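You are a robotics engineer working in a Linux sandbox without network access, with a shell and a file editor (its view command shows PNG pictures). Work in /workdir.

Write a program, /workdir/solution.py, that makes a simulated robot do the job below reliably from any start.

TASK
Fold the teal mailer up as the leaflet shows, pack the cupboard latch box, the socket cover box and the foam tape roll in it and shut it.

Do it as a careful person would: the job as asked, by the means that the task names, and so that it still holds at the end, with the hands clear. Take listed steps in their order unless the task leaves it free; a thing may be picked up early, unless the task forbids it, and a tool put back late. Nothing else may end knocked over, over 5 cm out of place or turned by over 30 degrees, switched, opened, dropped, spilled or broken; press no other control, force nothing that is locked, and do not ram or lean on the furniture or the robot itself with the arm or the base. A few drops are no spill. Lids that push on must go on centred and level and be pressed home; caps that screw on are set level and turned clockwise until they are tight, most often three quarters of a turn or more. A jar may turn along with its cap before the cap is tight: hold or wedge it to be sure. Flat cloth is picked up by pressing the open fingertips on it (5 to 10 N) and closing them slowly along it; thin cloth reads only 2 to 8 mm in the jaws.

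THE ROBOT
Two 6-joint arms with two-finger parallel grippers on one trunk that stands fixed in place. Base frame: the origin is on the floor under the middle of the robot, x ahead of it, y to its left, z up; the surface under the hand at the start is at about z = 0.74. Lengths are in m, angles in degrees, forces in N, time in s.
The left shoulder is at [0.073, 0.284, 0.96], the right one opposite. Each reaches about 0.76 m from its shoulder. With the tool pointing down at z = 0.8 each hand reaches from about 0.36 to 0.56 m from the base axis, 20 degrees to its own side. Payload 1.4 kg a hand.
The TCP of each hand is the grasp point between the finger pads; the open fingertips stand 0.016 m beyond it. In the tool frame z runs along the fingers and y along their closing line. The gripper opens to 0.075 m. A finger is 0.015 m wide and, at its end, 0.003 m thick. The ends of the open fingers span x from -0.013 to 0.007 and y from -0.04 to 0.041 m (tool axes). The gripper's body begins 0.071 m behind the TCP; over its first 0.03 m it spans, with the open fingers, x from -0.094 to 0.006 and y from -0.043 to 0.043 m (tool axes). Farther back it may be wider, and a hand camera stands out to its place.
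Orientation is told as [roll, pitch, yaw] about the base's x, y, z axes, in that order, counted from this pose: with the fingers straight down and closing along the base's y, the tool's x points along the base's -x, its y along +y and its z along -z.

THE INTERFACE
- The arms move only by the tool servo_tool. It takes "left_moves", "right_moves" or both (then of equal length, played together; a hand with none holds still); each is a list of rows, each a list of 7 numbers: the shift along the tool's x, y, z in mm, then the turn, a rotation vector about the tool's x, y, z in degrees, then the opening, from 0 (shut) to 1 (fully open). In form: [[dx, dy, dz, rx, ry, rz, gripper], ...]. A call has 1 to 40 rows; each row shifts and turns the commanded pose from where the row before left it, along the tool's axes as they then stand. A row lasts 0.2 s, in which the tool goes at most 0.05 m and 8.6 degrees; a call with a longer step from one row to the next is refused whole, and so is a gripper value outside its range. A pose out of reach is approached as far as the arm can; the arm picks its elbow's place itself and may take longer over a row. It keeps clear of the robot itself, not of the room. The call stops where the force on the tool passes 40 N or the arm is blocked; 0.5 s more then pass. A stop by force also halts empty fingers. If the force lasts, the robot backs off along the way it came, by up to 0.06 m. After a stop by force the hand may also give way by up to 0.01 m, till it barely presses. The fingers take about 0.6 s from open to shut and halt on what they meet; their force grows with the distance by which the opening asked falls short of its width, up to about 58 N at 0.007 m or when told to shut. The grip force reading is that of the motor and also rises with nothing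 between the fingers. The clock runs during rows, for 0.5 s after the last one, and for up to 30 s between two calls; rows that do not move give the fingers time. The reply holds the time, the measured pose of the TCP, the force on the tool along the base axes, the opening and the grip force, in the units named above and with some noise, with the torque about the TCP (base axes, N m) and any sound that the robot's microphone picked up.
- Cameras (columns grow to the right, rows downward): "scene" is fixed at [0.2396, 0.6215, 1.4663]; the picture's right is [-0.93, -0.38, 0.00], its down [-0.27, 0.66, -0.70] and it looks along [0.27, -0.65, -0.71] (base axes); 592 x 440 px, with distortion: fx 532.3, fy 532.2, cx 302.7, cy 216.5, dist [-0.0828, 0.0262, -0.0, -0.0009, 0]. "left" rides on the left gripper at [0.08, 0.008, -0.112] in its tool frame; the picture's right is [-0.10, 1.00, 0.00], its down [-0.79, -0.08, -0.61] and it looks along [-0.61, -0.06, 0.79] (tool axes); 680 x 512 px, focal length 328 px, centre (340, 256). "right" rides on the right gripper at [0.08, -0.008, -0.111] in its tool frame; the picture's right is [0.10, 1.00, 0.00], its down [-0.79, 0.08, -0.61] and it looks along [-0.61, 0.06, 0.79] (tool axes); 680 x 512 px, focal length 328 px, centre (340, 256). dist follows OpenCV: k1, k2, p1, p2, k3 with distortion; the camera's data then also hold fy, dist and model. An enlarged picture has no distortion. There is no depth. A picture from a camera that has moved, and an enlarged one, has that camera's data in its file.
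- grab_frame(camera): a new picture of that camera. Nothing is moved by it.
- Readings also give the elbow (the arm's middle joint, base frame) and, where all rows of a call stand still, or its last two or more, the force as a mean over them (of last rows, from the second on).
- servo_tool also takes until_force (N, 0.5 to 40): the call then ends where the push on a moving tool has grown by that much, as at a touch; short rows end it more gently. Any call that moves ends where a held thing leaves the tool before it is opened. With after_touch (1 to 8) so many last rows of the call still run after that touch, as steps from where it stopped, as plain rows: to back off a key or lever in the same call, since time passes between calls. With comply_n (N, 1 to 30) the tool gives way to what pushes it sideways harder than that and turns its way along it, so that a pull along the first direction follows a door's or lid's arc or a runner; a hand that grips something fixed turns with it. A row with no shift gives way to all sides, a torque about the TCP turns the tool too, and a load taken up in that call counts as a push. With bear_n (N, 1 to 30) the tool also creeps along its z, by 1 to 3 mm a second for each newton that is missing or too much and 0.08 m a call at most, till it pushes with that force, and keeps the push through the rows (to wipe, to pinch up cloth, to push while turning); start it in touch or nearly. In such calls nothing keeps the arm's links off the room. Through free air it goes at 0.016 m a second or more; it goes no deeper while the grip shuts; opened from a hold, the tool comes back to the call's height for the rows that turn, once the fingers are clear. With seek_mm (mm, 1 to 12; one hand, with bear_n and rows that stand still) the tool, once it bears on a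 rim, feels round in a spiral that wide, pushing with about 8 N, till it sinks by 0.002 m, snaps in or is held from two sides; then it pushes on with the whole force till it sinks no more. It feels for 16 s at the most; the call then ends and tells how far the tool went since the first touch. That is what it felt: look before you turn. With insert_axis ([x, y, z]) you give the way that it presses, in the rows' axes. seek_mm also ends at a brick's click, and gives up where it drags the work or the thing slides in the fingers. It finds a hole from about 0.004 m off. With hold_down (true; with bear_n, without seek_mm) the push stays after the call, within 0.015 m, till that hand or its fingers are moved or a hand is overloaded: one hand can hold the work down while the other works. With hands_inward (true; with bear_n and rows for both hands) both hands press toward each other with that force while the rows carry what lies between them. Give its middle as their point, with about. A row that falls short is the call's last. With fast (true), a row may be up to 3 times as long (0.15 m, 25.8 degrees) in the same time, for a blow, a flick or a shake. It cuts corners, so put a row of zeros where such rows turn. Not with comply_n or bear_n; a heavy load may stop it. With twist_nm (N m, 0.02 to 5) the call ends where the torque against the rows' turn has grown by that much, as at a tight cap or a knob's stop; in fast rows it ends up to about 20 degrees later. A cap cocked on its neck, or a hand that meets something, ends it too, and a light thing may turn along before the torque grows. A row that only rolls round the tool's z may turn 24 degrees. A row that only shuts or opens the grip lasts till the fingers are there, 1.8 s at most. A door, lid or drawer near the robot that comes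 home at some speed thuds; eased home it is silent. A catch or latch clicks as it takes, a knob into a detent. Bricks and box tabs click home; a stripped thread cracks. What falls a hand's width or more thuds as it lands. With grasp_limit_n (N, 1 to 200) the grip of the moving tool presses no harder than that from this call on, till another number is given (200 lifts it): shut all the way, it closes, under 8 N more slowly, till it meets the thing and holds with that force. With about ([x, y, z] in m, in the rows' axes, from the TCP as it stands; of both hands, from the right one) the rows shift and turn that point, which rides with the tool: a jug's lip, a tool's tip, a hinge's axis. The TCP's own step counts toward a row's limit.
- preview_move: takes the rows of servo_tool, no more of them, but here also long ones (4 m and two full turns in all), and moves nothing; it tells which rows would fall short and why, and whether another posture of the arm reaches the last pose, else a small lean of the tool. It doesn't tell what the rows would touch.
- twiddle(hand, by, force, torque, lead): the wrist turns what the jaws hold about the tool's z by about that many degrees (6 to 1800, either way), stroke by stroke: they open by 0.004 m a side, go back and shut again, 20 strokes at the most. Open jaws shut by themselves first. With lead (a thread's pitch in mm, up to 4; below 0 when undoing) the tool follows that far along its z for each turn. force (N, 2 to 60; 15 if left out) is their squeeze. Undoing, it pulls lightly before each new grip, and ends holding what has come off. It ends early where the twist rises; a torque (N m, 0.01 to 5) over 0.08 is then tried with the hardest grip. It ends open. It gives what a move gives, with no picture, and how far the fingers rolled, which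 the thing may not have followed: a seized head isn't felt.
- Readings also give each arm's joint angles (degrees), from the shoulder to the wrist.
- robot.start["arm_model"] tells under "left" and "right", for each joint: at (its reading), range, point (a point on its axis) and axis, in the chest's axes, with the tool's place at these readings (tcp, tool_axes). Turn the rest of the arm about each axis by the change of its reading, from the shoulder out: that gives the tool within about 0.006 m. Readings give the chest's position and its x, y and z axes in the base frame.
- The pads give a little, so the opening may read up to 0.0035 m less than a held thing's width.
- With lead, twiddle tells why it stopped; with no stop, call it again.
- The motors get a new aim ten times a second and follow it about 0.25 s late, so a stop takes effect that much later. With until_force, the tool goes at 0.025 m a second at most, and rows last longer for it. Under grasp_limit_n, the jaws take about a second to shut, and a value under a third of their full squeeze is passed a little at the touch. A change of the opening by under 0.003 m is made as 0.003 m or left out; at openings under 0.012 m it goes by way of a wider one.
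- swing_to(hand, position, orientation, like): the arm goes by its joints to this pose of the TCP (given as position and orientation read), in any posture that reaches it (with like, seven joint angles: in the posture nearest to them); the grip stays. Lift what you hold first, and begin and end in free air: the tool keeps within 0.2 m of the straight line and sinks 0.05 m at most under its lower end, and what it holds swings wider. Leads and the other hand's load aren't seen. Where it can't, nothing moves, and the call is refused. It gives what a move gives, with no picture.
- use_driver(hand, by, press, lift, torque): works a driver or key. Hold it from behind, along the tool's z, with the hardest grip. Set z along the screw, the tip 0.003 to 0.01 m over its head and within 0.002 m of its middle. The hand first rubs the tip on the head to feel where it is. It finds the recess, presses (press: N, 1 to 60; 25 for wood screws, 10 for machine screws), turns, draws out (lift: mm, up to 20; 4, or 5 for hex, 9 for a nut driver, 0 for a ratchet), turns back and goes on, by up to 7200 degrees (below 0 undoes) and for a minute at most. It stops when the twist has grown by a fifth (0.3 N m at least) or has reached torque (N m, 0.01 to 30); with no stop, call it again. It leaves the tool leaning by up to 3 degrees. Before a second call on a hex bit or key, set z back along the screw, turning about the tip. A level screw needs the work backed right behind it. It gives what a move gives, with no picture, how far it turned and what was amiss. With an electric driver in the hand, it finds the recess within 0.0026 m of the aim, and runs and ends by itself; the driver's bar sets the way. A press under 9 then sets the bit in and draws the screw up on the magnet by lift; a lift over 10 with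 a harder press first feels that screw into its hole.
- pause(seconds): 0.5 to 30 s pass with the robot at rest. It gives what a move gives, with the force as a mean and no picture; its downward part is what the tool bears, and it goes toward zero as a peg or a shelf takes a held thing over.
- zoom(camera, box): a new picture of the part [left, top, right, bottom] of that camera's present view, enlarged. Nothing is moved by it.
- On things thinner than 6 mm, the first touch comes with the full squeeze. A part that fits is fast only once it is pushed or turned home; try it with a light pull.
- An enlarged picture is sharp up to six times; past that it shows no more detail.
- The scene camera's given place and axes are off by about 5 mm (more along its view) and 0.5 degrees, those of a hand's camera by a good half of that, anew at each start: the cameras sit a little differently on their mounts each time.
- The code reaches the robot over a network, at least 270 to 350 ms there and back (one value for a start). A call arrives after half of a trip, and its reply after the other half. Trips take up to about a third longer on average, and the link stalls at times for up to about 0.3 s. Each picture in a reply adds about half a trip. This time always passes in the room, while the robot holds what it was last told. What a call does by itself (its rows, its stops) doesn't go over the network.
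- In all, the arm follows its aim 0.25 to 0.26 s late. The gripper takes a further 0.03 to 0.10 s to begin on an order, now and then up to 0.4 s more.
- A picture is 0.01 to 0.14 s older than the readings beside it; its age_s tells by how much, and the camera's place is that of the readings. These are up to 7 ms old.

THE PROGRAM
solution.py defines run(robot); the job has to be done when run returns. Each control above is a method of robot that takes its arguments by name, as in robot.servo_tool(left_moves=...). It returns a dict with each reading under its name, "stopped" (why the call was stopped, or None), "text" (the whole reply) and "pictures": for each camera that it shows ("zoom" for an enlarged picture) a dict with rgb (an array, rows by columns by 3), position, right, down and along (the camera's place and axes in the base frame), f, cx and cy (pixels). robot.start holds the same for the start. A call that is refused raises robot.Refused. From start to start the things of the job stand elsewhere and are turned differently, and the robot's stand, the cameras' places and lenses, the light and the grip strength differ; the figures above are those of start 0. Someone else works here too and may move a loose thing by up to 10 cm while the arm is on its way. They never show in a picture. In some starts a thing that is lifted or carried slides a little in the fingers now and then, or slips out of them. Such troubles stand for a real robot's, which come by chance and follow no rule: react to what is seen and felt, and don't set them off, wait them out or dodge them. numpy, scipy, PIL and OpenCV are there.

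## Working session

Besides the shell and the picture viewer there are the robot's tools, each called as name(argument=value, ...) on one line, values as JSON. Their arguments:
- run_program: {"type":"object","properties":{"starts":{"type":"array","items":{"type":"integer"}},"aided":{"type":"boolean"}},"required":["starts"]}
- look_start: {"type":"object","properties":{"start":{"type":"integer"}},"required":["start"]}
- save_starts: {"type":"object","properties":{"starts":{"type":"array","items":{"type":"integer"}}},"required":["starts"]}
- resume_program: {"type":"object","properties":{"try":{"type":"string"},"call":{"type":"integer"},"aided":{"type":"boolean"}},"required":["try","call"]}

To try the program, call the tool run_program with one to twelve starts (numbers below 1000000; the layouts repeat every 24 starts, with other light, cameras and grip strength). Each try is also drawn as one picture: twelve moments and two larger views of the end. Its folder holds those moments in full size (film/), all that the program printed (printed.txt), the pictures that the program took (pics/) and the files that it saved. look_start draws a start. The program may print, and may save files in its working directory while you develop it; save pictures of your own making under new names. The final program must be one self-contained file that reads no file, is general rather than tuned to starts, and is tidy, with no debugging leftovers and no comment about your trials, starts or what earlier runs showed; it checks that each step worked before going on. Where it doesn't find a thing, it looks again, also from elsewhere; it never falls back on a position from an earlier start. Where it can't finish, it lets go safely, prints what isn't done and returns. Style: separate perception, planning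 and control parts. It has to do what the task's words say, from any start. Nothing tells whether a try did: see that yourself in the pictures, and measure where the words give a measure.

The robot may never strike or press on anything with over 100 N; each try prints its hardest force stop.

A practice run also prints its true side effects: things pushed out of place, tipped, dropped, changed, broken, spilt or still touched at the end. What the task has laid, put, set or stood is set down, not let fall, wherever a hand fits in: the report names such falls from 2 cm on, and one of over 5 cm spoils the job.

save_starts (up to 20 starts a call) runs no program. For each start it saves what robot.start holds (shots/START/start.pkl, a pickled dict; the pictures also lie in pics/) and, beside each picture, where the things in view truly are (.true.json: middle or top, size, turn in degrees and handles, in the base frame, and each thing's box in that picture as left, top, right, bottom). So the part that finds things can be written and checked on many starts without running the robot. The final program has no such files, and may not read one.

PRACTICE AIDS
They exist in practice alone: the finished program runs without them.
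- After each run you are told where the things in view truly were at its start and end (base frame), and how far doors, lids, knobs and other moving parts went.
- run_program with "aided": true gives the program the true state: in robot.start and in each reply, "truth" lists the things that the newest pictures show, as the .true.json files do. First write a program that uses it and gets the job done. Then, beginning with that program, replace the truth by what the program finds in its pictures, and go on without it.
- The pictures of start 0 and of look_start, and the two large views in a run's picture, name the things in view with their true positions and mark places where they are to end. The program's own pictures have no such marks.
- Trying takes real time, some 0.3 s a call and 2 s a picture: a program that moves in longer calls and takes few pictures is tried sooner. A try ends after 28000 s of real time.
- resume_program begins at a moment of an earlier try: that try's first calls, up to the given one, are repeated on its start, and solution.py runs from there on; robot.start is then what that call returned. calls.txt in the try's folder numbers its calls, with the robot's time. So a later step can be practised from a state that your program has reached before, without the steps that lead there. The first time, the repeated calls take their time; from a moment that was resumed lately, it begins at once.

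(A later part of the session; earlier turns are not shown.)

```bash
cd /workdir; cat dev/common.py
```

```text
def arc(r, a0, a1, n=None):
    """points (u, z): u measured outward from the hinge"""
    n = n or max(2, int(abs(a1-a0)/8)+1)
    return [(r*np.cos(a), 1.5+r*np.sin(a)) for a in np.radians(np.linspace(a0, a1, n))]
HOME={'left':pose(ori(),[345,300,930]),'right':pose(ori(),[345,-300,930])}
def trav(d,**P): return d.rig.travel({h:d.M@p for h,p in P.items()})
def where(d,h,y=0): return apply(inverse(d.M)@d.rig[h].tool,[0,y,TIP])
def hold(d,h,p,R,N=16,say=False):
    d.rig[h].opening=0; trav(d,**{h:tip([*p,15],R)@pose(None,[0,0,-105])})
    d.move(**{h:[tip([*p,15],R)]},g=0)
    d.move(**{h:[tip([*p,2],R),(tip([*p,2],R),[0,0,-N])]},step=5,say=say)
def unhold(d,h,up=110):
    A=inverse(d.M)@d.rig[h].aim; d.move(**{h:[A,shifted(A,[0,0,20]),A@pose(None,[0,0,-up])]})
def polar(h,sg,r,a,Fr=0,Ft=0):
    """tip (x,z) and push for hinge at X=h, panel pointing to sg"""
    c,s=np.cos(np.radians(a)),np.sin(np.radians(a))
    return (h+sg*r*c,r*s),[-sg*(Fr*c+Ft*s),0,-Fr*s+Ft*c]
def force(d,h): return inverse(d.M)[:3,:3]@d.rig[h].force
def wait(d,s): d.rig.take(d.robot.pause(seconds=s))
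def front_wall(d):
    rig=d.rig
    H=ori(-90,-15,28); hold(d,'left',(12,25),H,24); HP=lambda n,N=24:(tip([12,25,2],H),[-n,0,-N])
    g=40; rig['right'].opening=g; D=5; N=16
    R=ori(-90,0,-14); F=lambda x,z: tip([x,30,z],R,y=-g/2)
    trav(d,right=F(-138,60)); d.move(right=[F(-138,10)],g=g)
    d.move(right=[(F(-137,0),[0,0,-D])],step=6)
    d.move(right=[(F(-126,0),[0,0,-D]),(F(-124,0),[N/2,0,-D]),(F(-121,0),[N,0,-D]),(F(-121,0),[N,0,0])]+[(F(*p),f) for a in (10,18,26,36) for p,f in [polar(-54,-1,67,a,N,min(5,.27*a)+1.5)]],left=[HP(0),HP(0),HP(9)],step=6); print(where(d,'right',-g/2))
    R2=ori(-90,0,-35); F2=lambda x,z: tip([x,30,z],R2,y=-g/2)
    d.move(right=[F(-113,36),F(-140,30),F2(-142,15),F2(-140,2)],left=HP(0,18),step=12); d.truth('released',front=9); need(d.folds['front']>3,'lift')
    d.move(right=[F2(-120,2)]+[(F2(*p),f) for b in (12,30,45,60) for p,f in [polar(-54,-1,60,b,0,min(3,.2*b))]]+[F2(*polar(-54,-1,60,40)[0]),F2(-135,40)],step=10); d.truth('hooked',front=30)
    R3=ori(-90,0,-48); F3=lambda x,z: tip([x,25,z],R3)
    d.move(right=[F3(-140,30),F3(-135,10)],g=0,step=12)
    d.move(right=[(F3(*p),f) for b in np.linspace(10,130,9) for p,f in [polar(-54,-1,58,b,0,min(3.5,.1*b))]],step=12); wait(d,7)
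    d.move(right=[F3(*polar(-54,-1,60,b)[0]) for b in (110,90,65)]+[F3(-120,70),F3(-110,130)],step=18)
    unhold(d,'left'); rig.travel({'left':HOME['left']}); d.truth('front',front=77)

def back_wall(d):
    rig=d.rig
    hold(d,'right',(-18,15),ori(-90,-10,-20),20); d.truth('held')
    g=40; rig['left'].opening=g; N=7; D=5
    R=ori(-90,0,12); F=lambda x,z,R=R,g=g: tip([x,10,z],R,y=g/2)
    trav(d,left=F(310,60)); d.move(left=[F(310,10)],g=g)
    d.move(left=[(F(309,0),[0,0,-D])],step=6)
    d.move(left=[(F(298,0),[0,0,-D]),(F(297,0),[-N-2,0,-D]),(F(297,0),[-N,0,0])]+[(F(*p),f) for a in (5,10,15,20,29) for p,f in [polar(54,1,241-a*.3,a,N,1.5)]],step=9); print(where(d,'left',g/2))
    R2=ori(-90,0,55); F2=lambda x,z: tip([x,10,z],R2)
    d.move(left=[F(270,105),F(320,90)],step=20); d.move(left=[F2(320,30),F2(312,7)],g=0,step=15); d.truth('released',lid=7)
    d.move(left=[F2(290,7)]+[(F2(*p),f) for a in (5,15,25,35,45,55,68) for p,f in [polar(54,1,226-a*.15,a,0,1)]],step=20); d.truth('',back=55,lid=23)
    d.move(left=[(F2(110,160),[-1.3,0,0]),(F2(88,105),[-2,0,0]),(F2(66,60),[-3.5,0,0])]+[(F2(*p),f) for a in (92,110) for p,f in [polar(54,1,58,a,0,3.5)]],step=14); print(where(d,'left')); wait(d,7); d.truth('',back=106,lid=9)
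    R3=ori(-90,0,70); F3=lambda x,z: tip([x,10,z],R3)
    d.move(left=[F3(60,55),F3(105,45)],step=14); unhold(d,'right'); d.truth('back',back=60)
def squeeze(d):
    RR,RL=ori(-90,0,-70),ori(-90,0,70); Fr=lambda x,z: tip([x,10,z],RR); Fl=lambda x,z: tip([x,10,z],RL)
    d.move(right=[tip([-110,10,110],ori(-90,0,-45)),Fr(-100,65),Fr(*polar(-54,-1,58,74)[0])])
    for aa in ((60,70),(85,),(100,115),(130,)):
        d.move(right=[(Fr(*p),f) for a in aa for p,f in [polar(-54,-1,58,77+(a-60)*53/70,0,min(3.5,(a-60)*.07))]],left=[(Fl(*p),f) for a in aa for p,f in [polar(54,1,58,a,0,min(3.5,(a-60)*.07))]],step=10)
        print(where(d,'right'),where(d,'left'),end=''); M=d.M; d.truth('',front=aa[-1],back=aa[-1]); d.M=M
    wait(d,7)
    d.move(right=[Fr(*polar(-54,-1,58,a)[0]) for a in (110,90,70)]+[Fr(-110,50)],left=[Fl(*polar(54,1,58,a)[0]) for a in (110,90,70)]+[Fl(120,50)],step=12); d.truth('walls',front=78,back=78)
def panel_point(folds,name,x,y,z=0):
    F=panel_frames(folds)[name]; return apply(F,[x,y,z]),F[:3,2]
def carry(d,goal,hands=HANDS):
    rig=d.rig
    for _ in range(3):
        if gap(d.M,goal)[0]<8 and gap(d.M,goal)[1]<4: return
        best=None
        for h in hands:
            for yaw in (-90,90):
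                G=tip(panel_point(d.folds,'front',-54-42,-28*np.sign(yaw),1.5)[0],ori(yaw,0,d.folds['front']-90))
                n=0
                while n<=20 and posture_for(rig[h],between(d.M,goal,n/20)@G) is not None: n+=1
                if best is None or n>best[0]: best=(n,h,G)
        n,h,G=best; end=between(d.M,goal,(n-1)/20); print('carry',h,n)
        up=G@pose(None,[0,0,-65]); rig[h].opening=45; trav(d,**{h:shifted(up,[0,0,15])}); d.move(**{h:[up,G]},step=15); rig.grip(h,0,grasp_limit_n=15); print('w',rig[h].width)
        rig.move({h:[between(d.M,end,s)@shifted(G,[0,0,3 if s<1 else 0]) for s in np.linspace(0,1,12)]},step=15); d.M=end
        rig.grip(h,40); d.move(**{h:[up]},step=15); d.truth('carried',cam=h); print('  wanted',end[:2,3],heading(end))
def ear(d,side,which,top=147,r=41):
    h=side; s=SIDES[side]; e=-1 if which=='front' else 1; name=f'{side} {which} ear'
    def P(a,F=0,r=r,back=0):
        p,n=panel_point({**d.folds,name:a},name,e*(54+20),s*(90+r),-4-back)
        yaw=np.interp(a,(0,90,145),(10,15,22) if e<0 else (3,18,35))
        p[2]=np.interp(a,(30,90,147),(19,24,20)); return (tip(p,turn('z',s*yaw)@ori(0,-s*62)),n*F)
    S=P(0,back=25 if e<0 else 14)[0]; d.rig[h].opening=0
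    d.move(**{h:[shifted(S,[0,s*55,25]),S]},step=25)
    d.move(**{h:[P(a,min(2.7,a*.15)) for a in np.linspace(0,top,11)]},step=10,say=True); wait(d,7); d.truth('held',cam=h,**{name:top})
    d.move(**{h:[P(a) for a in (top-20,top-40,85)]+[shifted(P(70)[0],[0,s*30,5]),shifted(P(70)[0],[0,s*70,25])]},step=15); d.truth(name,cam=h,**{name:85})
def strip_lift(d,side):
    h=side; s=SIDES[side]; rig=d.rig; g=40; N=6; D=5; rig[h].opening=g
    R=ori(0,-s*12); F=lambda y,z: tip([0,s*y,z],R,y=s*g/2); sw=lambda f:[0,s*f[0],f[2]]
    trav(d,**{h:F(256,60)}); d.move(**{h:[F(256,10)]},g=g)
    d.move(**{h:[(F(255,0),[0,0,-D])]},step=6)
    d.move(**{h:[(F(244,0),[0,0,-D]),(F(243,0),[0,-s*(N+2),-D]),(F(243,0),[0,-s*N,0])]+[(F(*p),sw(f)) for a in (5,10,15,20,25) for p,f in [polar(93.3,1,149-a*.3,a,N,1.5)]]},step=9,rest=10); print(where(d,h,s*g/2)); d.truth('lifted',cam=h)
    R2=ori(0,-s*55); F2=lambda y,z: tip([0,s*y,z],R2)
    d.move(**{h:[F(245,50),F(270,50)]},step=20); d.move(**{h:[F2(270,30),F2(258,7)]},g=0,step=15); d.truth('released',cam=h)
def strip_point(side,a,b,r=50,z=-3):
    return panel_point({f'{side} outer':a,f'{side} top':b/2,f'{side} inner':b/2},f'{side} inner',0,SIDES[side]*(173.2+r),z)
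def strip_over(d,side):
    h=side; s=SIDES[side]
    def P(a,tilt,F,g=0):
        p,n=strip_point(side,a,0,r=45); return tip(p+[0,0,max(0,7-p[2])],turn('x',-s*tilt)@ori(0,0,-a/6),y=-s*g/2),n*F,g
    d.move(**{h:[P(0,55,0)]+[P(a,55,1.2) for a in np.linspace(8,50,5)]+[P(60,53,1.2,20),P(70,50,1.2,45),P(80,47,1.2,65),P(88,45,1.2,75)]},step=18,say=True); d.truth('up',cam=h,**{f'{side} outer':90})
def strip_tuck(d,side):
    h=side; s=SIDES[side]; M=d.M
    def P(b,F=3.3):
        roll=np.interp(b,(0,40,90,120,150,175),(45,42,32,18,8,0)); R=turn('x',-s*roll)@ori(0,0,-np.interp(b,(0,90),(15,33)))
        p,n=strip_point(side,91,b,r=np.interp(b,(0,100,150),(44,44,50)),z=-1)
        g=min(75,(94.8+np.interp(b,(70,100,130,170,180),(15,5,2,0,-5))-s*p[1])/np.cos(np.radians(roll)))
        return tip(p,R,y=-s*g/2),n*F*[0,b<100,1],g
    d.move(**{h:[P(b) for b in (0,20,40,55,70,80,90,100,110,120,130,140,150,160,170,180)]},step=7,say=True,rest=1); d.truth(f'tuck',cam=h,**{f'{side} top':90,f'{side} inner':90}); need(gap(M,d.M)[0]<10 and gap(d.rig[h].aim,d.rig[h].tool)[0]<25,'slid'); d.M=M
    rig=d.rig; rig.grip(h,0,grasp_limit_n=50); d.say(h)
    A=inverse(d.M)@rig[h].tool
    for lim,N in ((14,26),(10,26)):
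        d.move(**{h:[(A,[0,0,-N])]},grasp_limit_n=lim,rest=4,say=True); d.truth(f'{lim} {N}',cam=h)
    d.move(**{h:[inverse(d.M)@rig[h].tool]},grasp_limit_n=200)
def strip_leave(d,side):
    h=side; d.rig.grip(h,40); d.truth('open',cam=h)
    A=inverse(d.M)@d.rig[h].aim; d.move(**{h:[A@pose(None,[0,0,-90])]},step=15); d.truth('out',cam=h)
def straighten(d,side):
    h=side; s=SIDES[side]
    F=lambda x,y,z,f=0:(tip([x,s*y,z],turn('z',s*15)@ori(0,-s*62)),[f,0,0])
    d.move(**{h:[F(60,175,110),F(122,175,130),F(122,125,130)]},step=25); d.move(**{h:[F(52,125,132,-.5)]},step=10,say=True,rest=2); d.truth('straight',cam=h,back=92)
    d.move(**{h:[F(80,125,130),F(80,175,130),F(-90,135,50),F(-90,84,42)]},step=18); d.move(**{h:[F(-65,84,42,1.5)]},step=7,say=True,rest=2); d.truth('straight',cam=h,front=92,back=85)
    d.move(**{h:[F(-85,84,42),F(-85,135,50)]},step=12); d.truth('straightened',cam=h,front=85)
def hold_in(d,h,N=26):
    s=SIDES[h]; hold(d,h,(7,s*38),turn('x',-8*s)@ori(0,0,-31),N)
def overfold(d,which,top=152):
    W={'right':(-54,-1,ori(-90,0,-70)),'left':(54,1,ori(-90,0,70))}; h='right' if which=='front' else 'left'; o='left' if h=='right' else 'right'
    def P(h,a,Ft=0,r=58,down=0):
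        x0,sg,R=W[h]; p,f=polar(x0,sg,r,a,0,Ft); return tip([p[0],10,p[1]],R),np.array(f)+[0,0,-down]
    d.move(**{k:[P(k,a,min(3.5,(a-60)*.07)) for a in (70,85,100,115,128)] for k in W},step=10)
    d.move(**{h:[P(h,128,2,down=3)],o:[P(o,a,0,r) for a,r in ((110,58),(90,50),(70,40),(45,40))]},step=12)
    for a in (140,top): 
        d.move(**{h:[P(h,a,2,down=5+(a-128)*.25)]},step=5,say=True,rest=2); M=d.M; d.truth(which,**{which:a}); d.M=M
    wait(d,8); d.say(h)
    d.move(**{h:[P(h,130,1)]+[P(h,a) for a in (110,90,70)],o:[P(o,45,0,40),P(o,60,0,50)]},step=12); d.truth('over',cam=h,**{which:90})
def lidframe(d,lid=None):
    f=dict(d.folds)
    if lid is not None: f['lid']=lid
    return panel_frames(f)['lid']@inverse(panel_frames({'back':90})['lid'])
def hold_top(d,h,N=20,X=-15,T=55):
    s=SIDES[h]; R=turn('z',s*10)@ori(0,-s*T); P=lambda z,y=90:tip([X,s*y,z],R); d.rig[h].opening=0
    trav(d,**{h:P(120,150)}); d.move(**{h:[P(95),P(84)]},g=0,step=15,rest=1,say=True)
    d.move(**{h:[P(78),(P(78),[0,0,-N])]},step=4,say=True,rest=2); d.truth('top held',cam=h)
def unhold_top(d,h):
    s=SIDES[h]; A=inverse(d.M)@d.rig[h].aim; d.move(**{h:[A,shifted(A,[0,0,15]),shifted(A,[0,s*70,45])]})
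def pinch_lid(d,h,T=52):
    s=SIDES[h]; G=lidframe(d)@tip([54,s*62,148],ori(s*90,-s*T)); d.rig[h].opening=60
    trav(d,**{h:G@pose(None,[0,0,-95])}); d.move(**{h:[G]},step=15); d.rig.grip(h,0,grasp_limit_n=40); d.say(h); d.truth('pinched',cam=h)
def unpinch(d,h):
    d.rig.grip(h,60,grasp_limit_n=200); A=inverse(d.M)@d.rig[h].aim; d.move(**{h:[A@pose(None,[0,0,-95])]},step=20)
def flap(d,h,top=105):
    s=SIDES[h]; L=lidframe(d); R=ori(0,0,-35); d.rig[h].opening=0
    def P(a,F=0,off=0):
        c,n=np.cos(np.radians(a)),np.sin(np.radians(a)); o=1.5+off+14*np.tan(np.radians(max(0,30-a)))
        return tip(apply(L,[54-52*n+o*c,s*25,179.1+52*c+o*n]),R,x=np.interp(a,(60,130),(6,3))),L[:3,:3]@[-F*c,0,-F*n]
    S=P(0,0,20)[0]; trav(d,**{h:shifted(S,[0,0,40])}); d.move(**{h:[S]},step=15)
    d.move(**{h:[P(a,min(3.5,a*.2)) for a in np.linspace(0,top,9)]},step=10,say=True,rest=3); d.truth('flap held',cam=h,flap=top)
    d.move(**{h:[P(a) for a in (top-15,top-35,40)]+[shifted(P(40)[0],[0,s*90,20])]},step=15); d.truth('flap',flap=55)
def wing(d,h,top=168,r=46,T=52):
    s=SIDES[h]; L=lidframe(d); R=ori(s*90,-s*T); name=f'{h} wing'
    def P(a,F=0,off=0):
        c,n=np.cos(np.radians(a)),np.sin(np.radians(a)); o=1.5+off+18*np.tan(np.radians(max(0,20-a)))
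        x=54-r*n+o*c+np.interp(a,(70,110),(3,0)); g=min(75,56-x) if a>90 else 75
        return L@tip([x,s*(82.2+r*c+o*n),130],R,y=s*g/2,x=4),L[:3,:3]@[-F*c,-s*F*n,0],g
    S=P(0,0,15)[0]; d.rig[h].opening=75; trav(d,**{h:shifted(S,[0,s*50,20])}); d.move(**{h:[S]},step=15)
    for aa in ((0,15,30),(45,60,75),(90,105,120,135,150,160,top)):
        d.move(**{h:[P(a,np.interp(a,(0,15,100,140),(0,2.5,2.5,0))) for a in aa]},step=8,say=True,rest=2); M=d.M; d.truth('wing',cam=h,**{name:aa[-1]}); d.M=M
    wait(d,7); d.say(h)
    d.move(**{h:[P(a) for a in (145,130,110,90,75)]+[(shifted(P(75)[0],[0,s*60,25]),np.zeros(3),75)]},step=12); d.truth('wing free',cam=h,**{name:95})
def wedge(d,h,a,f=111,r=48,F=0,lift=0,extra=0):
    s=SIDES[h]; p=np.interp(a,(5,55),(3,22)); R=ori(-s*90,-s*20,-p); L=lidframe(d,a)
    c,n=np.cos(np.radians(f)),np.sin(np.radians(f)); A=apply(L,[54-r*n+1.5*c,s*15,179.1+r*c+1.5*n])
    across=R[:,1]*s; normal=L[:3,0]; g=(apply(L,[55.5,0,179.1])-A)@normal/(across@normal)+extra
    return tip(A+[0,0,lift],R,y=-s*g/2,x=5),-F*normal,g
def close(d,h):
    a0=d.folds['lid']; S=wedge(d,h,a0,lift=60,extra=12); d.rig[h].opening=S[2]; trav(d,**{h:S[0]})
    d.move(**{h:[wedge(d,h,a0,lift=30,extra=12),wedge(d,h,a0,extra=8)]},step=7,say=True,rest=1); M=d.M; d.truth('wedge',cam=h,flap=111); d.M=M
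    for aa in ((12,20,28),(36,44,50),(56,62)):
        d.move(**{h:[wedge(d,h,a,F=1.5) for a in aa]},step=7,say=True,rest=2); d.truth('closing',cam=h,lid=aa[-1]); d.M=M
def press_lid(d,h):
    s=SIDES[h]; A=inverse(d.M)@d.rig[h].aim; g=d.rig[h].opening; R=ori(-s*90,0,0)
    def P(a,u,F,R): L=lidframe(d,a); return tip(apply(L,[55.5,s*15,74.5+u]),R,y=s*g/2,x=5),-F*L[:3,0]
    u=apply(inverse(lidframe(d,62))@A,[0,s*g/2,TIP])[2]-74.5; print('u',u,'g',g)
    d.move(**{h:[P(62,u,1.5,ori(-s*90,-s*20,-12)),P(68,u,2,ori(-s*90,-s*20,0)),P(78,u,3,ori(-s*90,-s*20,8)),P(90,u,4,ori(-s*90,-s*20,12))]},step=6,say=True,rest=2); d.truth('pressed',cam=h,lid=90,flap=90)
    d.move(**{h:[P(90,u,10,ori(-s*90,-s*20,12))]},say=True,rest=2); wait(d,10); d.truth('pressed',cam=h)
    A=inverse(d.M)@d.rig[h].aim; d.move(**{h:[A,shifted(A,[0,0,15]),shifted(A,[0,0,70])]},step=6); d.truth('let go',cam=h)
def tip_compliance(arm):
    T,points,axes=arm.kinematics.chain(arm.angles+arm.offsets); J=np.cross(axes,apply(T,(0,0,TIP))-points).T/1000
    return J@np.diag(1/STIFFNESS)@J.T*1000
def sweep(d,h,P,angles,F,Fmax=8,gain=.7,say=True,**k):
    """P(a) -> (pose, unit push[, opening]); the push adapts to the lag"""
    arm=d.rig[h]
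    for a in angles:
        G,n,*g=P(a); d.move(**{h:[(G,F*n,*g)]},step=8,**k); N=d.M[:3,:3]@n
        lag=(apply(arm.aim,(0,0,TIP))-apply(arm.tool,(0,0,TIP)))@N
        if say and not MOCK: print(f'      a={a:.0f} F={F:.1f} lag={lag:.1f}',(inverse(d.M)[:3,:3]@(apply(arm.tool,(0,0,TIP))-apply(arm.aim,(0,0,TIP)))).round())
        if not MOCK: F=np.clip(F+gain*lag/(N@tip_compliance(arm)@N),0,Fmax)
    return F
def hold_top(d,h,N=20,X=-15,T=55,Y=87.5):
    s=SIDES[h]; R=turn('z',s*10)@ori(0,-s*T); P=lambda z,y=Y:tip([X,s*y,z],R); d.rig[h].opening=0
    trav(d,**{h:P(120,150)}); d.move(**{h:[P(95),P(82)]},g=0,step=15,rest=1,say=True)
    d.move(**{h:[P(76),(P(76),[0,-s*N*.15,-N])]},step=4,say=True,rest=2); d.truth('top held',cam=h)
def flap(d,h,top=108):
    s=SIDES[h]; L=lidframe(d); R=ori(0,0,-35); d.rig[h].opening=0
    def P(a,off=0):
        c,n=np.cos(np.radians(a)),np.sin(np.radians(a)); o=1.5+off+14*np.tan(np.radians(max(0,30-a)))
        return tip(apply(L,[54-52*n+o*c,s*25,179.1+52*c+o*n]),R,x=np.interp(a,(60,130),(6,3))),L[:3,:3]@[-c,0,-n]
    S=P(0,20)[0]; trav(d,**{h:shifted(S,[0,0,40])}); d.move(**{h:[S,P(0)[0]]},step=15)
    sweep(d,h,P,np.linspace(15,top,10),3.5,9); d.truth('flap held',cam=h,flap=top)
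    d.move(**{h:[P(a)[0] for a in (top-15,top-35,40)]+[shifted(P(40)[0],[0,s*90,20])]},step=15); d.truth('flap',flap=55)
def wedge(d,h,a,f,g=None,r=46,lift=0):
    s=SIDES[h]; p=np.interp(a,(5,60),(3,35)); R=ori(-s*90,-s*np.interp(a,(5,40),(22,5)),-p); L=lidframe(d,a)
    c,n=np.cos(np.radians(f)),np.sin(np.radians(f)); A=apply(L,[54-r*n+1.5*c,s*15,179.1+r*c+1.5*n])
    across=R[:,1]*s; normal=L[:3,0]; g=g or (apply(L,[55.5,0,179.1])-A)@normal/(across@normal)
    return tip(A+[0,0,lift],R,y=-s*(g/2+np.interp(f+a-p,(80,110),(3,0))),x=5),L[:3,:3]@[-c,0,-n],g
def close(d,h):
    a0,f0=d.folds['lid'],d.folds['flap']; M=d.M; S=wedge(d,h,a0,f0,60,lift=20); d.rig[h].opening=60; trav(d,**{h:S[0]})
    sweep(d,h,lambda f:wedge(d,h,a0,f,60),np.linspace(f0+5,110,5),.3,4); d.truth('wedge',cam=h,flap=111); d.M=M
    G,n,g=wedge(d,h,a0,112); d.move(**{h:[(G,n*2,g)]},step=5); d.say(h); d.truth('wedge',cam=h,flap=111); d.M=M
    F=1.5
    for aa in ((12,20,28),(36,44,50),(56,62)):
        F=sweep(d,h,lambda a:(wedge(d,h,a,112)[0],-lidframe(d,a)[:3,0],wedge(d,h,a,112)[2]),aa,F,6); d.say(h); d.truth('closing',cam=h,lid=aa[-1]); d.M=M
def press_lid(d,h):
    s=SIDES[h]; A=inverse(d.M)@d.rig[h].aim; g=d.rig[h].opening; M=d.M
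    u=apply(inverse(lidframe(d,62))@A,[0,s*g/2,TIP])[2]-74.5; print('u',u,'g',g)
    def P(a): L=lidframe(d,a); return tip(apply(L,[55.5,s*15,74.5+u]),ori(-s*90,-s*5,np.interp(a,(62,66,76,90),(-35,-20,0,8))),y=s*g/2,x=5),-L[:3,0]
    F=sweep(d,h,P,(66,72,78,84,90),3,10); d.truth('pressed',cam=h,lid=90,flap=90); d.M=M
    wait(d,10); d.truth('pressed',cam=h)
    A=inverse(d.M)@d.rig[h].aim; d.move(**{h:[A,shifted(A,[0,0,15]),shifted(A,[0,0,70])]},step=6); d.truth('let go',cam=h)
def sweep(d,h,P,angles,F,Fmax=8,gain=.8,slack=5,say=True,**k):
    """P(a) -> (pose, unit push[, opening]); the push adapts to the lag"""
    arm=d.rig[h]
    for a in angles:
        for again in range(3):
            G,n,*g=P(a); d.move(**{h:[(G,F*n,*g)]},step=8,**k); N=d.M[:3,:3]@n
            lag=(apply(arm.aim,(0,0,TIP))-apply(arm.tool,(0,0,TIP)))@N
            if MOCK: break
            if say: print(f'      a={a:.0f} F={F:.1f} lag={lag:.1f}',(inverse(d.M)[:3,:3]@(apply(arm.tool,(0,0,TIP))-apply(arm.aim,(0,0,TIP)))).round())
            full=F>=Fmax; F=np.clip(F+gain*lag/(N@tip_compliance(arm)@N),0,Fmax)
            if lag<slack or full: break
    return F
def pinch_flap(d,h,T=55):
    s=SIDES[h]; G=lidframe(d)@about([54,0,179.1],'y',-d.folds['flap'])@tip([54,s*58,179.1+42],ori(s*90,-s*T)); d.rig[h].opening=40
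    trav(d,**{h:G@pose(None,[0,0,-60])}); d.move(**{h:[G]},step=15); d.rig.grip(h,0,grasp_limit_n=40); d.move(**{h:[(G,[0,0,-6])]},say=True); d.truth('pinched',cam=h)
def unpinch(d,h,g=60,back=95):
    A=inverse(d.M)@d.rig[h].aim; d.move(**{h:[A]}); d.rig.grip(h,g,grasp_limit_n=200); d.move(**{h:[A@pose(None,[0,0,-back])]},step=20)
def wedge(d,h,a,f,g=None,r=47,lift=0,more=0):
    s=SIDES[h]; p=np.interp(a,(5,35,60),(3,8,26)); R=ori(-s*90,-s*np.interp(a,(5,40),(22,5)),-p); L=lidframe(d,a)
    c,n=np.cos(np.radians(f)),np.sin(np.radians(f)); A=apply(L,[54-r*n+1.5*c,-s*10,179.1+r*c+1.5*n])
    across=R[:,1]*s; normal=L[:3,0]; g=g or (apply(L,[55.5,0,179.1])-A)@normal/(across@normal)+more
    return tip(A+[0,0,lift],R,y=-s*(g/2+np.interp(f+a-p,(80,110),(3,0))),x=5),L[:3,:3]@[-c,0,-n],g
def close(d,h,FA=5.5):
    a0,f0=d.folds['lid'],d.folds['flap']; M=d.M; S=wedge(d,h,a0,f0,60,lift=20); d.rig[h].opening=60; trav(d,**{h:S[0]})
    d.move(**{h:[(G,n*F,g) for f,F in zip(np.linspace(f0,114,6),np.linspace(0,FA,6)) for G,n,g in [wedge(d,h,a0,f,55)]]},step=6,rest=2,say=True); d.truth('wedge',cam=h,flap=111); d.M=M
    for aa in ((12,20,28),(34,40),(45,50),(54,),(58,),(62,)):
        d.move(**{h:[(G,n*FA-lidframe(d,a)[:3,0]*np.interp(a,(10,30),(.5,1.5)),g) for a in aa for G,n,g in [wedge(d,h,a,114,more=2)]]},step=6,rest=1,say=True); d.truth('closing',cam=h,lid=aa[-1]); d.M=M
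def press_lid(d,h):
    s=SIDES[h]; A=inverse(d.M)@d.rig[h].aim; g=d.rig[h].opening; M=d.M
    u=apply(inverse(lidframe(d,62))@A,[0,s*g/2,TIP])[2]-74.5; print('u',u,'g',g)
    def P(a): L=lidframe(d,a); return tip(apply(L,[55.5,-s*10,74.5+u]),ori(-s*90,-s*5,np.interp(a,(62,66,76,90),(-26,-15,-2,4))),y=s*65/2,x=5),-L[:3,0],65
    F=sweep(d,h,P,(64,68,73,78,84,90),3,12,slack=3); d.truth('pressed',cam=h,lid=90,flap=90); d.M=M
    wait(d,10); d.truth('pressed',cam=h)
    A=inverse(d.M)@d.rig[h].aim; d.move(**{h:[A,shifted(A,[0,0,15]),shifted(A,[0,0,70])]},step=6); d.truth('let go',cam=h)
```

```bash
cd /workdir; cat dev/pnp.py dev/calfit.py dev/exp4.py dev/build.py dev/mock.py dev/m.py dev/survey2.py; ls runs; ls shots/0 shots/0/pics; cat /tmp/l.py
```

```text
exec(open('dev/lib0.py').read()); exec(open('dev/model0.py').read())
from scipy.ndimage import map_coordinates
ES=edge_samples()
EP=np.array([[*p,3.0] for n,p,d in ES])/1000; EN=np.array([[*d,0] for n,p,d in ES],float)
def campose(c):
    U,_,V=np.linalg.svd(np.array([c['right'],c['down'],c['along']]).T); return pose(U@V,c['position'])
def project(c,C,P):
    Q=ap(inv(C),P); z=np.maximum(Q[:,2],1e-3)
    return np.stack([c['f']*Q[:,0]/z+c['cx'],c['f']*Q[:,1]/z+c['cy']],-1),Q[:,2]
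def teal(rgb):
    f=cv2.GaussianBlur(rgb.astype(np.float32),(0,0),0.7)
    return ((f[...,1]+f[...,2])/2-f[...,0])/(f[...,1]*.5+f[...,2]*.5+f[...,0]+25)
def delta(x): return pose(cv2.Rodrigues(np.array(x[3:6]))[0],x[:3])
def fit(c,C,mask):
    rgb=c['rgb']; t=teal(rgb); f=cv2.GaussianBlur(rgb.astype(np.float32),(0,0),0.7); D=np.clip((f[...,1]+f[...,2])/2-f[...,0],0,None)
    H,W=t.shape
    # coarse
    Q=4; lab=np.where(t>0.15,1.,np.where(t<-0.08,-1.,-0.3))*(~mask); lab=cv2.resize(lab,None,fx=1/Q,fy=1/Q,interpolation=cv2.INTER_AREA)
    u,v=np.meshgrid((np.arange(W//Q)+.5)*Q,(np.arange(H//Q)+.5)*Q); rays=np.stack([(u-c['cx'])/c['f'],(v-c['cy'])/c['f'],1+0*u],-1)
    best=[]
    for rx in range(-8,9,2):
      for ry in range(-8,9,2):
        C2=C@pose(p=[0,0,.1])@delta([0,0,0,np.radians(rx),np.radians(ry),0])@pose(p=[0,0,-.1]) if 0 else C@delta([0,0,0,np.radians(rx),np.radians(ry),0])
        d=rays@C2[:3,:3].T; s=np.where(d[...,2]<-1e-3,(0.003-C2[2,3])/np.minimum(d[...,2],-1e-3),10)
        X=(C2[:2,3]+d[...,:2]*s[...,None])*1000
        m=cv2.remap(FLAT,(X[...,0]+300).astype(np.float32),(X[...,1]+300).astype(np.float32),cv2.INTER_LINEAR)
        best.append(((m*lab).sum(),C2))
    C=max(best,key=lambda b:b[0])[1]
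    for R in (24,24,16,16,10,10,6,6,4,3,3,3):
        uv,z=project(c,C,EP); uv2,_=project(c,C,EP+np.cross(EN,[0,0,1])*1e-3); uv3,_=project(c,C,EP+EN*1e-3)
        tt=uv2-uv; n=np.stack([tt[:,1],-tt[:,0]],-1); n/=np.linalg.norm(n,axis=1)[:,None]+1e-9; n*=np.sign(((uv3-uv)*n).sum(1))[:,None]
        ok=(z>0.03)&(uv[:,0]>3)&(uv[:,0]<W-4)&(uv[:,1]>3)&(uv[:,1]<H-4)
        idx=np.where(ok)[0]; s=np.arange(-R-2,R+2.1,0.5)
        S=uv[idx,None]+n[idx,None]*s[None,:,None]-0.5
        g=lambda im: cv2.remap(im.astype(np.float32),S[...,0].astype(np.float32),S[...,1].astype(np.float32),cv2.INTER_LINEAR,borderMode=cv2.BORDER_REPLICATE)
        d=g(D); tl=g(t); mk=g(mask)
        sl=(d[:,2:-4]-d[:,4:-2]); ins=d[:,:-6]
        sc=sl/(ins+8)*(tl[:,:-6]>0.15)*(mk[:,3:-3]<.1); ss=s[3:-3]
        sc=sc*(sl>=np.roll(sl,1,1))*(sl>=np.roll(sl,-1,1))*(sc>0.12)*(1-0.6*np.abs(ss)/(R+1))
        sc[:,0]=0; sc[:,-1]=0
        k=sc.argmax(1); good=sc.max(1)>0; i=np.arange(len(k))[good]; k=k[good]
        a,b_,c_=sl[i,k-1],sl[i,k],sl[i,k+1]; off=ss[k]+0.5*0.5*(a-c_)/np.minimum(a-2*b_+c_,-1e-6)
        idx=idx[good]; tgt=uv[idx]+n[idx]*off[:,None]
        for it in range(4):
            res=lambda C:((project(c,C,EP[idx])[0]-tgt)*n[idx]).sum(1)
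            r=res(C); J=np.stack([(res(C@delta(np.eye(6)[j]*1e-5))-r)/1e-5 for j in range(6)],1)
            w=1/(1+(r/(R/4))**2)
            Hs=J.T@(J*w[:,None]); C=C@delta(np.linalg.solve(Hs+np.diag([1e4]*3+[1e2]*3),-J.T@(w*r)))
    return C,r,idx,n[idx],Hs
FLAT=np.zeros((600,620),np.float32)
for n,v in PANELS.items(): cv2.fillPoly(FLAT,[np.int32(np.array(v[3])+300)],1)
if __name__=='__main__':
    out={}; RES={}
    for st in (10,21,23):
        start,M,log=pickle.load(open(f'runs/011_start{st}/calib.pkl','rb')); out[st]=(start,M,[])
        for h in HANDS:
            L=[l for l in log if l[0]==h]
            tt=np.array([np.abs(teal(l[2]['rgb'])) for l in L]); mask=cv2.dilate(cv2.morphologyEx((np.median(tt,0)<0.06).astype(np.uint8),cv2.MORPH_OPEN,np.ones((3,3))),np.ones((9,9)))>0
            mask[:200]=False
            for _,r,c,cmd in L:
                C0=inv(M)@campose(c); C,res,idx,n,Hs=fit(c,C0,mask)
                T0=inv(M)@read_pose(r,h); T=C@inv(C0)@T0
                out[st][2].append((h,r,C0,C,Hs,cmd,(np.abs(res)<1).sum()))
                if st==10: print(st,h,len(res),round(np.median(np.abs(res)),2),'dtip',np.round((ap(T,[0,0,.016])-ap(T0,[0,0,.016]))*1000,1),'rot',np.round(rotvec(T[:3,:3]@T0[:3,:3].T),1))
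                uv,_=project(c,C,EP[idx]); uv3,_=project(c,C,EP[idx]+EN[idx]*1e-3); k=((uv3-uv)*n).sum(1)
                for i,e,kk in zip(idx,res,k):
                    if kk>0.8 and abs(e)<2.5: RES.setdefault(i,[]).append(-e/kk)
    pickle.dump((out,RES),open('dev/calib_fit.pkl','wb'))
exec(open('dev/lib0.py').read()); exec(open('dev/model0.py').read())
from scipy.optimize import least_squares
np.set_printoptions(linewidth=200,suppress=True,precision=2)
out,RES=pickle.load(open('dev/calib_fit.pkl','rb'))
ES=edge_samples(); G={}
for i,v in RES.items():
    n,p,d=ES[i]; key=(n.rstrip('LR'),round(d[0],2),round(d[1]*np.sign(p[1]),2)); G.setdefault(key,[]).extend(v)
print({k:(round(np.median(v),2),len(v)) for k,v in sorted(G.items()) if len(v)>40}.__repr__().replace('np.float64',''))
def delta(x): return pose(cv2.Rodrigues(np.array(x[3:6]))[0],x[:3])
def grav(k,q):
    T,p,a=k.chain(q)
    ms=[(1.2,(p[1]+p[2])/2,2),(1.0,(p[2]+p[3])/2,3),(0.45,p[3]*.3+p[4]*.7,4),(0.4,p[5],5),(0.7,p[5]+T[:3,2]*0.04,6)]
    return np.array([sum(np.cross(c-p[j],[0,0,-9.81*m])@a[j] for m,c,n in ms if j<n) for j in range(6)])
for mode in ('off','off+flex','off+flex+lash','off+flex+lash+geo'):
  for st,(start,M,L) in out.items():
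    K={h:Kin(start['arm_model'][h],np.array(start['chest position'])) for h in HANDS}
    D=[]
    for h,r,C0,C,Hs,cmd,n in L:
        q=joints(r,h); T=read_pose(r,h); q,_=K[h].ik(T,q)
        D.append((HANDS.index(h),q,inv(T)@M@C0,C,grav(K[h],q),K[h]))
    def f(x,full=False):
        Mx=M@delta([x[0],x[1],0,0,0,x[2]]); R=[]
        for i,q,mount,C,g,k in D:
            y=x[3+30*i:33+30*i]; dq=y[:6].copy()
            if 'flex' in mode: dq+=y[12:18]*g
            if 'lash' in mode: dq+=y[18:24]*np.tanh(g/0.08)
            B=delta(y[24:30]) if 'geo' in mode else np.eye(4)
            T=B@k.fk(q+dq); Cm=T@mount@delta(y[6:12])
            Tt=Mx@C@inv(mount@delta(y[6:12]))
            R.append(np.r_[(ap(Tt,[0,0,.016])-ap(T,[0,0,.016]))*1000,rotvec(Tt[:3,:3]@T[:3,:3].T)*4])
        if full: return np.array(R)
        pri=np.r_[x[:2]/0.0005,x[2]/0.004]
        for i in(0,1):
            y=x[3+30*i:33+30*i]; pri=np.r_[pri,y[:6]/3,y[6:9]/.003,y[9:12]/.005,y[12:18]/1,y[18:24]/1,y[24:27]/.003,y[27:30]/0.01]
        return np.r_[np.ravel(R),pri*.5]
    s=least_squares(f,np.zeros(63),loss='soft_l1',x_scale='jac',max_nfev=15); R=f(s.x,True)
    print(mode,st,'rms',np.sqrt((R**2).mean(0))/[1,1,1,4,4,4],'med',np.median(np.abs(R),0)/[1,1,1,4,4,4])
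    if mode!='off':
      for i in(0,1):
        y=s.x[3+30*i:33+30*i]; print('    off',y[:6],'mount',y[6:9]*1000,np.degrees(y[9:12]),'flex',y[12:18],'lash',y[18:24], *(('geo',y[24:27]*1000,np.degrees(y[27:30])) if 'geo' in mode else ()))
def run(robot):
    b=Bot(robot)
    T=b.show(robot.start)
    M=mailer_frame(T)
    log=[]
    rng=np.random.default_rng(1)
    for h,s in (('right',-1),('left',1)):
        o='left' if h=='right' else 'right'
        b.go(o,pose(DOWN,[0.33,-s*0.33,0.95]),g=0,quiet=True)
        for p,(yaw,rx,ry) in [((0,80,120),(0,0,0)),((0,80,40),(0,0,0)),((40,120,60),(0,0,-25)),((0,120,60),(0,35,0)),((0,120,60),(45,35,0)),((0,120,60),(90,35,0)),((0,120,60),(90,60,0)),((0,100,60),(90,0,0)),((0,100,60),(90,-20,0)),((0,60,60),(90,0,-30)),((-50,40,60),(90,0,15)),((0,20,70),(135,0,0)),((0,0,70),(45,0,0)),((0,-30,70),(45,20,-20)),((0,0,70),(-45,0,0)),((100,50,70),(0,10,-40)),((-60,50,90),(0,0,15)),((0,80,120),(0,0,0))]:
            b.go(h,M@tip([p[0],s*p[1],p[2]],ori(-s*yaw,-s*rx,ry)),g=0,quiet=True,step=0.045,turn=8.5)
            r=robot.grab_frame(camera=h)
            log.append((h,{k:v for k,v in b.r.items() if k!='pictures'},r['pictures'][h],b.cmd[h]))
    pickle.dump((robot.start,M,log),open('calib.pkl','wb'))
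"""python3 dev/build.py exp.py [RUNPREFIX ckname]"""
import sys,glob,pickle,base64,py_compile
ck=''
if len(sys.argv)>2:
    cks=[]
    for f in sorted(glob.glob(f'runs/{sys.argv[2]}*/ck_{sys.argv[3]}.pkl')):
        c=pickle.load(open(f,'rb')); cks.append(c); print(f.split('/')[1],'call',c['n'])
    ck=base64.b64encode(pickle.dumps(cks)).decode()
cal=[l for l in open('dev/cal.py') if l.startswith('CAL')][0]
src=''.join(open(f).read() for f in ['src/geo.py','src/model.py','src/plan.py','src/ctl.py'])+cal+f'CKPT={ck!r}\n'+open('dev/harness.py').read()+open('dev/common.py').read()+open('dev/'+sys.argv[1]).read()
open('solution.py','w').write(src); py_compile.compile('solution.py',doraise=True)
"""offline check: python3 dev/mock.py [RUNPREFIX ckname] ; runs solution.py with a kinematic robot"""
import sys,pickle,json,os,glob,numpy as np,cv2
G={'MOCK':True}; exec(open('solution.py').read(),G); globals().update({k:v for k,v in G.items() if not k.startswith('__')})
def hand_points(w):
    P=[]
    for s in(1,-1):
        for z in (16,11,4,-5,-15,-27,-39,-51,-63):
            d=16-z
            for x in np.linspace(6,-7-d*1.05,max(2,int(d/10)+2)):
                P+=[[x,s*w/2,z],[x,s*(w/2+3+d*.38),z]]
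    P+=[[x,y,z] for x in np.linspace(-94,6,8) for y in np.linspace(-45,45,7) for z in(-71,-101)]
    P+=[[-44+33*np.cos(a),33*np.sin(a),z] for a in np.linspace(0,6.28,10) for z in(-120,-145,-170)]
    P+=[[x,y,z] for x in(65,100) for y in(-24,24) for z in(-100,-140)]+[[x,0,-115] for x in(10,30,50)]
    return np.array(P,float)
def skel(k,q):
    T,p,a=k.chain(q); return np.vstack([np.linspace(p[2],p[3],10),np.linspace(p[3],p[5],5)])
def panel_dist(P,folds):
    out={}
    for n,F in panel_frames(folds).items():
        Q=apply(inverse(F),P); poly=np.array(PANELS[n][3],np.float32)
        near=np.where(np.abs(Q[:,2]-1.5)<25)[0]
        if len(near):
            e=np.array([max(0,-cv2.pointPolygonTest(poly,(float(x),float(y)),True)) for x,y in Q[near,:2]]); out[n]=np.hypot(e,np.maximum(0,np.abs(Q[near,2]-1.5)-1.5)).min()
    return out
class Mock:
    class Refused(Exception): pass
    def __init__(s,st,ck):
        s.start=pickle.load(open(f'shots/{st}/start.pkl','rb')); t=json.load(open(f'shots/{st}/pics/000_scene.true.json')); s.start['truth']=t if isinstance(t,list) else t['things']
        s.K={h:Kinematics(s.start,h) for h in HANDS}; A={h:Arm(s.start,h) for h in HANDS}; s.T={h:A[h].read for h in HANDS}; s.q={h:A[h].angles for h in HANDS}; s.w={h:75 for h in HANDS}; s.t=0; s.shots=[]
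        if ck:
            for h in HANDS: a=ck['arms'][h]; s.T[h]=a['command']; s.q[h]=a['posture']; s.w[h]=a['opening']
            s.t=ck['time']; s.start=s.reply()
    def reply(s):
        r={'stopped':None,'text':'','time':round(s.t,1),'chest position':[0,0,.96],'pictures':{}}
        for h in HANDS:
            r[h+'_position']=s.T[h][:3,3]/1000; r[h+'_orientation']=Rotation.from_matrix(s.T[h][:3,:3]@FINGERS_DOWN).as_euler('xyz',degrees=True); r[h+'_joint angles']=np.insert(s.q[h],2,0); r[h+'_width']=s.w[h]/1000; r[h+'_wrist_force']=[0,0,0]
        return r
    def pause(s,**k): return s.reply()
    zoom=grab_frame=pause
    def servo_tool(s,left_moves=None,right_moves=None,**k):
        R={h:m for h,m in(('left',left_moves),('right',right_moves)) if m}; n=len(next(iter(R.values()))); d=G['DEV'][0]; st={}
        def low(k,v): st[k]=min(st.get(k,1e9),v)
        for i in range(n):
            for h,m in R.items():
                if np.linalg.norm(m[i][:3])>50 or np.linalg.norm(m[i][3:6])>8.6: print('   !!! ROW TOO LONG',h,i)
                s.T[h]=s.T[h]@twist(m[i]); s.q[h],_=s.K[h].solve(s.T[h],s.q[h]); s.w[h]=m[i][6]*75
            Q={h:d.rig[h].offsets+(d.rig[h].posture if np.any(d.rig[h].push) and (h not in R or i==n-1) else s.q[h]) for h in HANDS}; P={h:apply(s.K[h].forward(Q[h]),hand_points(s.w[h])) for h in HANDS}
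            low('arms',np.linalg.norm(skel(s.K['left'],Q['left'])[:,None]-skel(s.K['right'],Q['right']),axis=2).min()); low('hands',np.linalg.norm(P['left'][:,None]-P['right'],axis=2).min())
            for h in R:
                m=np.minimum(s.q[h]-s.K[h].limits[:,0],s.K[h].limits[:,1]-s.q[h]); low(f'{h[0]}J{m.argmin()+1}',m.min()); low(h[0]+'elbow',s.q[h][2]); low(h[0]+'xmin',P[h][P[h][:,2]>820][:,0].min() if (P[h][:,2]>820).any() else 999)
                low(h[0]+'bodyz',99*np.any(d.rig[h].push)+P[h][np.abs(hand_points(s.w[h])[:,2]-16)>30][:,2].min()-740)
        lim={'arms':170,'hands':25,'elbow':25,'xmin':185,'bodyz':8}
        bad={k:round(v) for k,v in st.items() if v<lim.get(k,lim.get(k[1:],6))}
        s.t+=n*.2+.8
        if bad: print(f'   ?? t={s.t:.0f}',bad)
        return s.reply()
    def snap(s,d,label):
        P={h:apply(inverse(d.M)@d.rig[h].aim,hand_points(s.w[h])) for h in HANDS}
        print('  snap',label,{h[0]:{abbr(n):round(v) for n,v in panel_dist(P[h],d.folds).items() if v<12} for h in HANDS}); s.shots.append((label,dict(d.folds),P))
ck=None; st=10
if len(sys.argv)>2:
    f=sorted(glob.glob(f'runs/{sys.argv[1]}*/ck_{sys.argv[2]}.pkl'))[0]; ck=pickle.load(open(f,'rb')); st=ck['dev']['st']
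elif len(sys.argv)>1: st=int(sys.argv[1])
m=Mock(st,ck); G['SNAP']=m.snap; os.chdir('/tmp'); G['run'](m); os.chdir('/workdir')
tiles=[]
for label,folds,P in m.shots[-8:]:
    im=np.full((230,900,3),255,np.uint8)
    for k,(u,v) in enumerate((([1,0,0],[0,0,-1]),([0,-1,0],[0,0,-1]),([0,-1,0],[-1,0,0]))):
        f=lambda Q:np.int32(np.c_[Q@u,Q@v]*.7+[150+300*k,210 if k<2 else 125])
        for n,F in panel_frames(folds).items(): cv2.polylines(im,[f(apply(F,np.c_[PANELS[n][3],np.full(len(PANELS[n][3]),1.5)]))],True,(120,120,0),1)
        for h,c in(('left',(0,0,220)),('right',(220,0,0))):
            for p in f(P[h]): cv2.circle(im,tuple(map(int,p)),1,c,-1)
    cv2.putText(im,label,(3,14),0,.5,(0,0,0)); tiles.append(im)
if tiles:
    tiles+=[tiles[0]*0]*(len(tiles)%2); cv2.imwrite('dev/a.png',np.vstack([np.hstack(tiles[i:i+2]) for i in range(0,len(tiles),2)]))
"""montage: python3 dev/m.py RUN cols scale name..."""
import sys,glob,os
from PIL import Image,ImageDraw
run=sys.argv[1]
run=sorted(glob.glob('runs/*'),key=lambda s:int(os.path.basename(s).split('_')[0]))[-1] if run=='-' else glob.glob(f'runs/{run}*')[0]
cols=int(sys.argv[2]); sc=float(sys.argv[3])
fs=[]
for n in sys.argv[4:]:
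    if ':' in n:
        a,b=n.split(':'); al=sorted(glob.glob(f'{run}/pics/*.png'),key=lambda s:int(os.path.basename(s).split('_')[0])); fs+=al[int(a) if a else None:int(b) if b else None]
    elif n.isdigit(): fs+=sorted(glob.glob(f'{run}/pics/{int(n):03d}_*.png'))
    else: fs+=sorted(glob.glob(f'{run}/{n}'))
ims=[Image.open(f).convert('RGB') for f in fs]
w=int(max(i.width for i in ims)*sc); h=int(max(i.height for i in ims)*sc)
out=Image.new('RGB',(w*cols,h*((len(ims)+cols-1)//cols)))
for k,(f,i) in enumerate(zip(fs,ims)):
    i=i.resize((int(i.width*sc),int(i.height*sc)),Image.LANCZOS).point(lambda v:int(255*(v/255)**0.75)); ImageDraw.Draw(i).text((3,3),os.path.basename(f)[:-4],fill='yellow'); out.paste(i,(w*(k%cols),h*(k//cols)))
out.save('dev/a.png'); print(run,len(fs))
import pickle,json,numpy as np,cv2
def proj(c,P):
    d=P-np.array(c['position']); R=np.array([c['right'],c['down'],c['along']]); q=d@R.T
    x,y=q[...,0]/q[...,2],q[...,1]/q[...,2]; k=c.get('dist',[0]*5); r2=x*x+y*y
    f=1+k[0]*r2+k[1]*r2*r2+k[4]*r2**3
    xd=x*f+2*k[2]*x*y+k[3]*(r2+2*x*x); yd=y*f+k[2]*(r2+2*y*y)+2*k[3]*x*y
    u=c['f']*xd+c['cx']; v=c.get('fy',c['f'])*yd+c['cy']; bad=(q[...,2]<0.01)|(r2>1.5)
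    return np.where(bad,-9,u),np.where(bad,-9,v)
S=0.004
xs=np.arange(1.0,0.04,-S); ys=np.arange(0.64,-0.64,-S)
Y,X=np.meshgrid(ys,xs); P=np.stack([X,Y,0*X+0.74],-1)
tiles=[]
for s in range(24):
    st=pickle.load(open(f'shots/{s}/start.pkl','rb')); c=st['pictures']['scene']
    u,v=proj(c,P); im=cv2.remap(c['rgb'],u.astype('f4'),v.astype('f4'),cv2.INTER_LINEAR)
    im=(255*(im/255.)**0.75).astype('u1')
    for x in (0.2,0.3,0.4,0.6,0.8): cv2.line(im,(0,int((1-x)/S)),(400,int((1-x)/S)),(255,255,0),1) if x<0.35 else cv2.line(im,(150,int((1-x)/S)),(170,int((1-x)/S)),(255,255,0),1)
    cv2.putText(im,str(s),(3,16),0,0.6,(255,255,255),2); tiles.append(im)
out=np.vstack([np.hstack(tiles[i*6:i*6+6]) for i in range(4)])
cv2.imwrite('dev/a.png',out[...,::-1]); print(out.shape)
002_start1
004_start0
005_start0
006_start0
007_start10
008_start10
009_start10
009_start23
010_start10
010_start23
011_start10
011_start21
011_start23
012_start10
012_start21
012_start23
013_start10
013_start21
013_start23
014_start10
015_start10
016_start10
017_start10
018_start10
019_start10
020_start10
021_start10
022_start10
023_start10
024_start10
025_start10
026_start10
027_start10
028_start10
029_start10
030_start10
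031_start10
032_start10
033_start10
034_start10
035_start10
036_start10
037_start10
038_start10
039_start10
040_start10
041_start10
042_start10
043_start10
044_start10
045_start10
046_start10
047_start10
048_start10
049_start10
050_start10
051_start10
052_start10
shots/0:
pics
start.pkl

shots/0/pics:
000_left.json
000_left.png
000_left.true.json
000_right.json
000_right.png
000_right.true.json
000_scene.json
000_scene.png
000_scene.true.json
import json,pickle,numpy as np
for s in range(24):
    T={}
    for c in ('scene','left','right'):
        t=json.load(open(f'shots/{s}/pics/000_{c}.true.json')); t=t if isinstance(t,list) else t['things']
        T.update({x['name']:x for x in t})
    S=pickle.load(open(f'shots/{s}/start.pkl','rb'))
    f=lambda n,o=0:(f"({T[n]['centre'][0]*1000:.0f},{T[n]['centre'][1]*1000:.0f},{(T[n]['yaw']+o+180)%360-180:.0f})" if n in T else '-')
    print(s,f('teal mailer',90),f('cupboard latch box'),f('socket cover box'),f('foam tape roll'),np.round(S['pictures']['scene']['position'],2), [np.round(np.array(S[h+'_position'])*100).astype(int).tolist() for h in('left','right')])
print({k:v for k,v in S['pictures']['scene'].items() if k!='rgb'}); print({k:v for k,v in S['pictures']['left'].items() if k!='rgb'})
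print([ (n,T[n].get('size')) for n in T if 'mailer' not in n])
```

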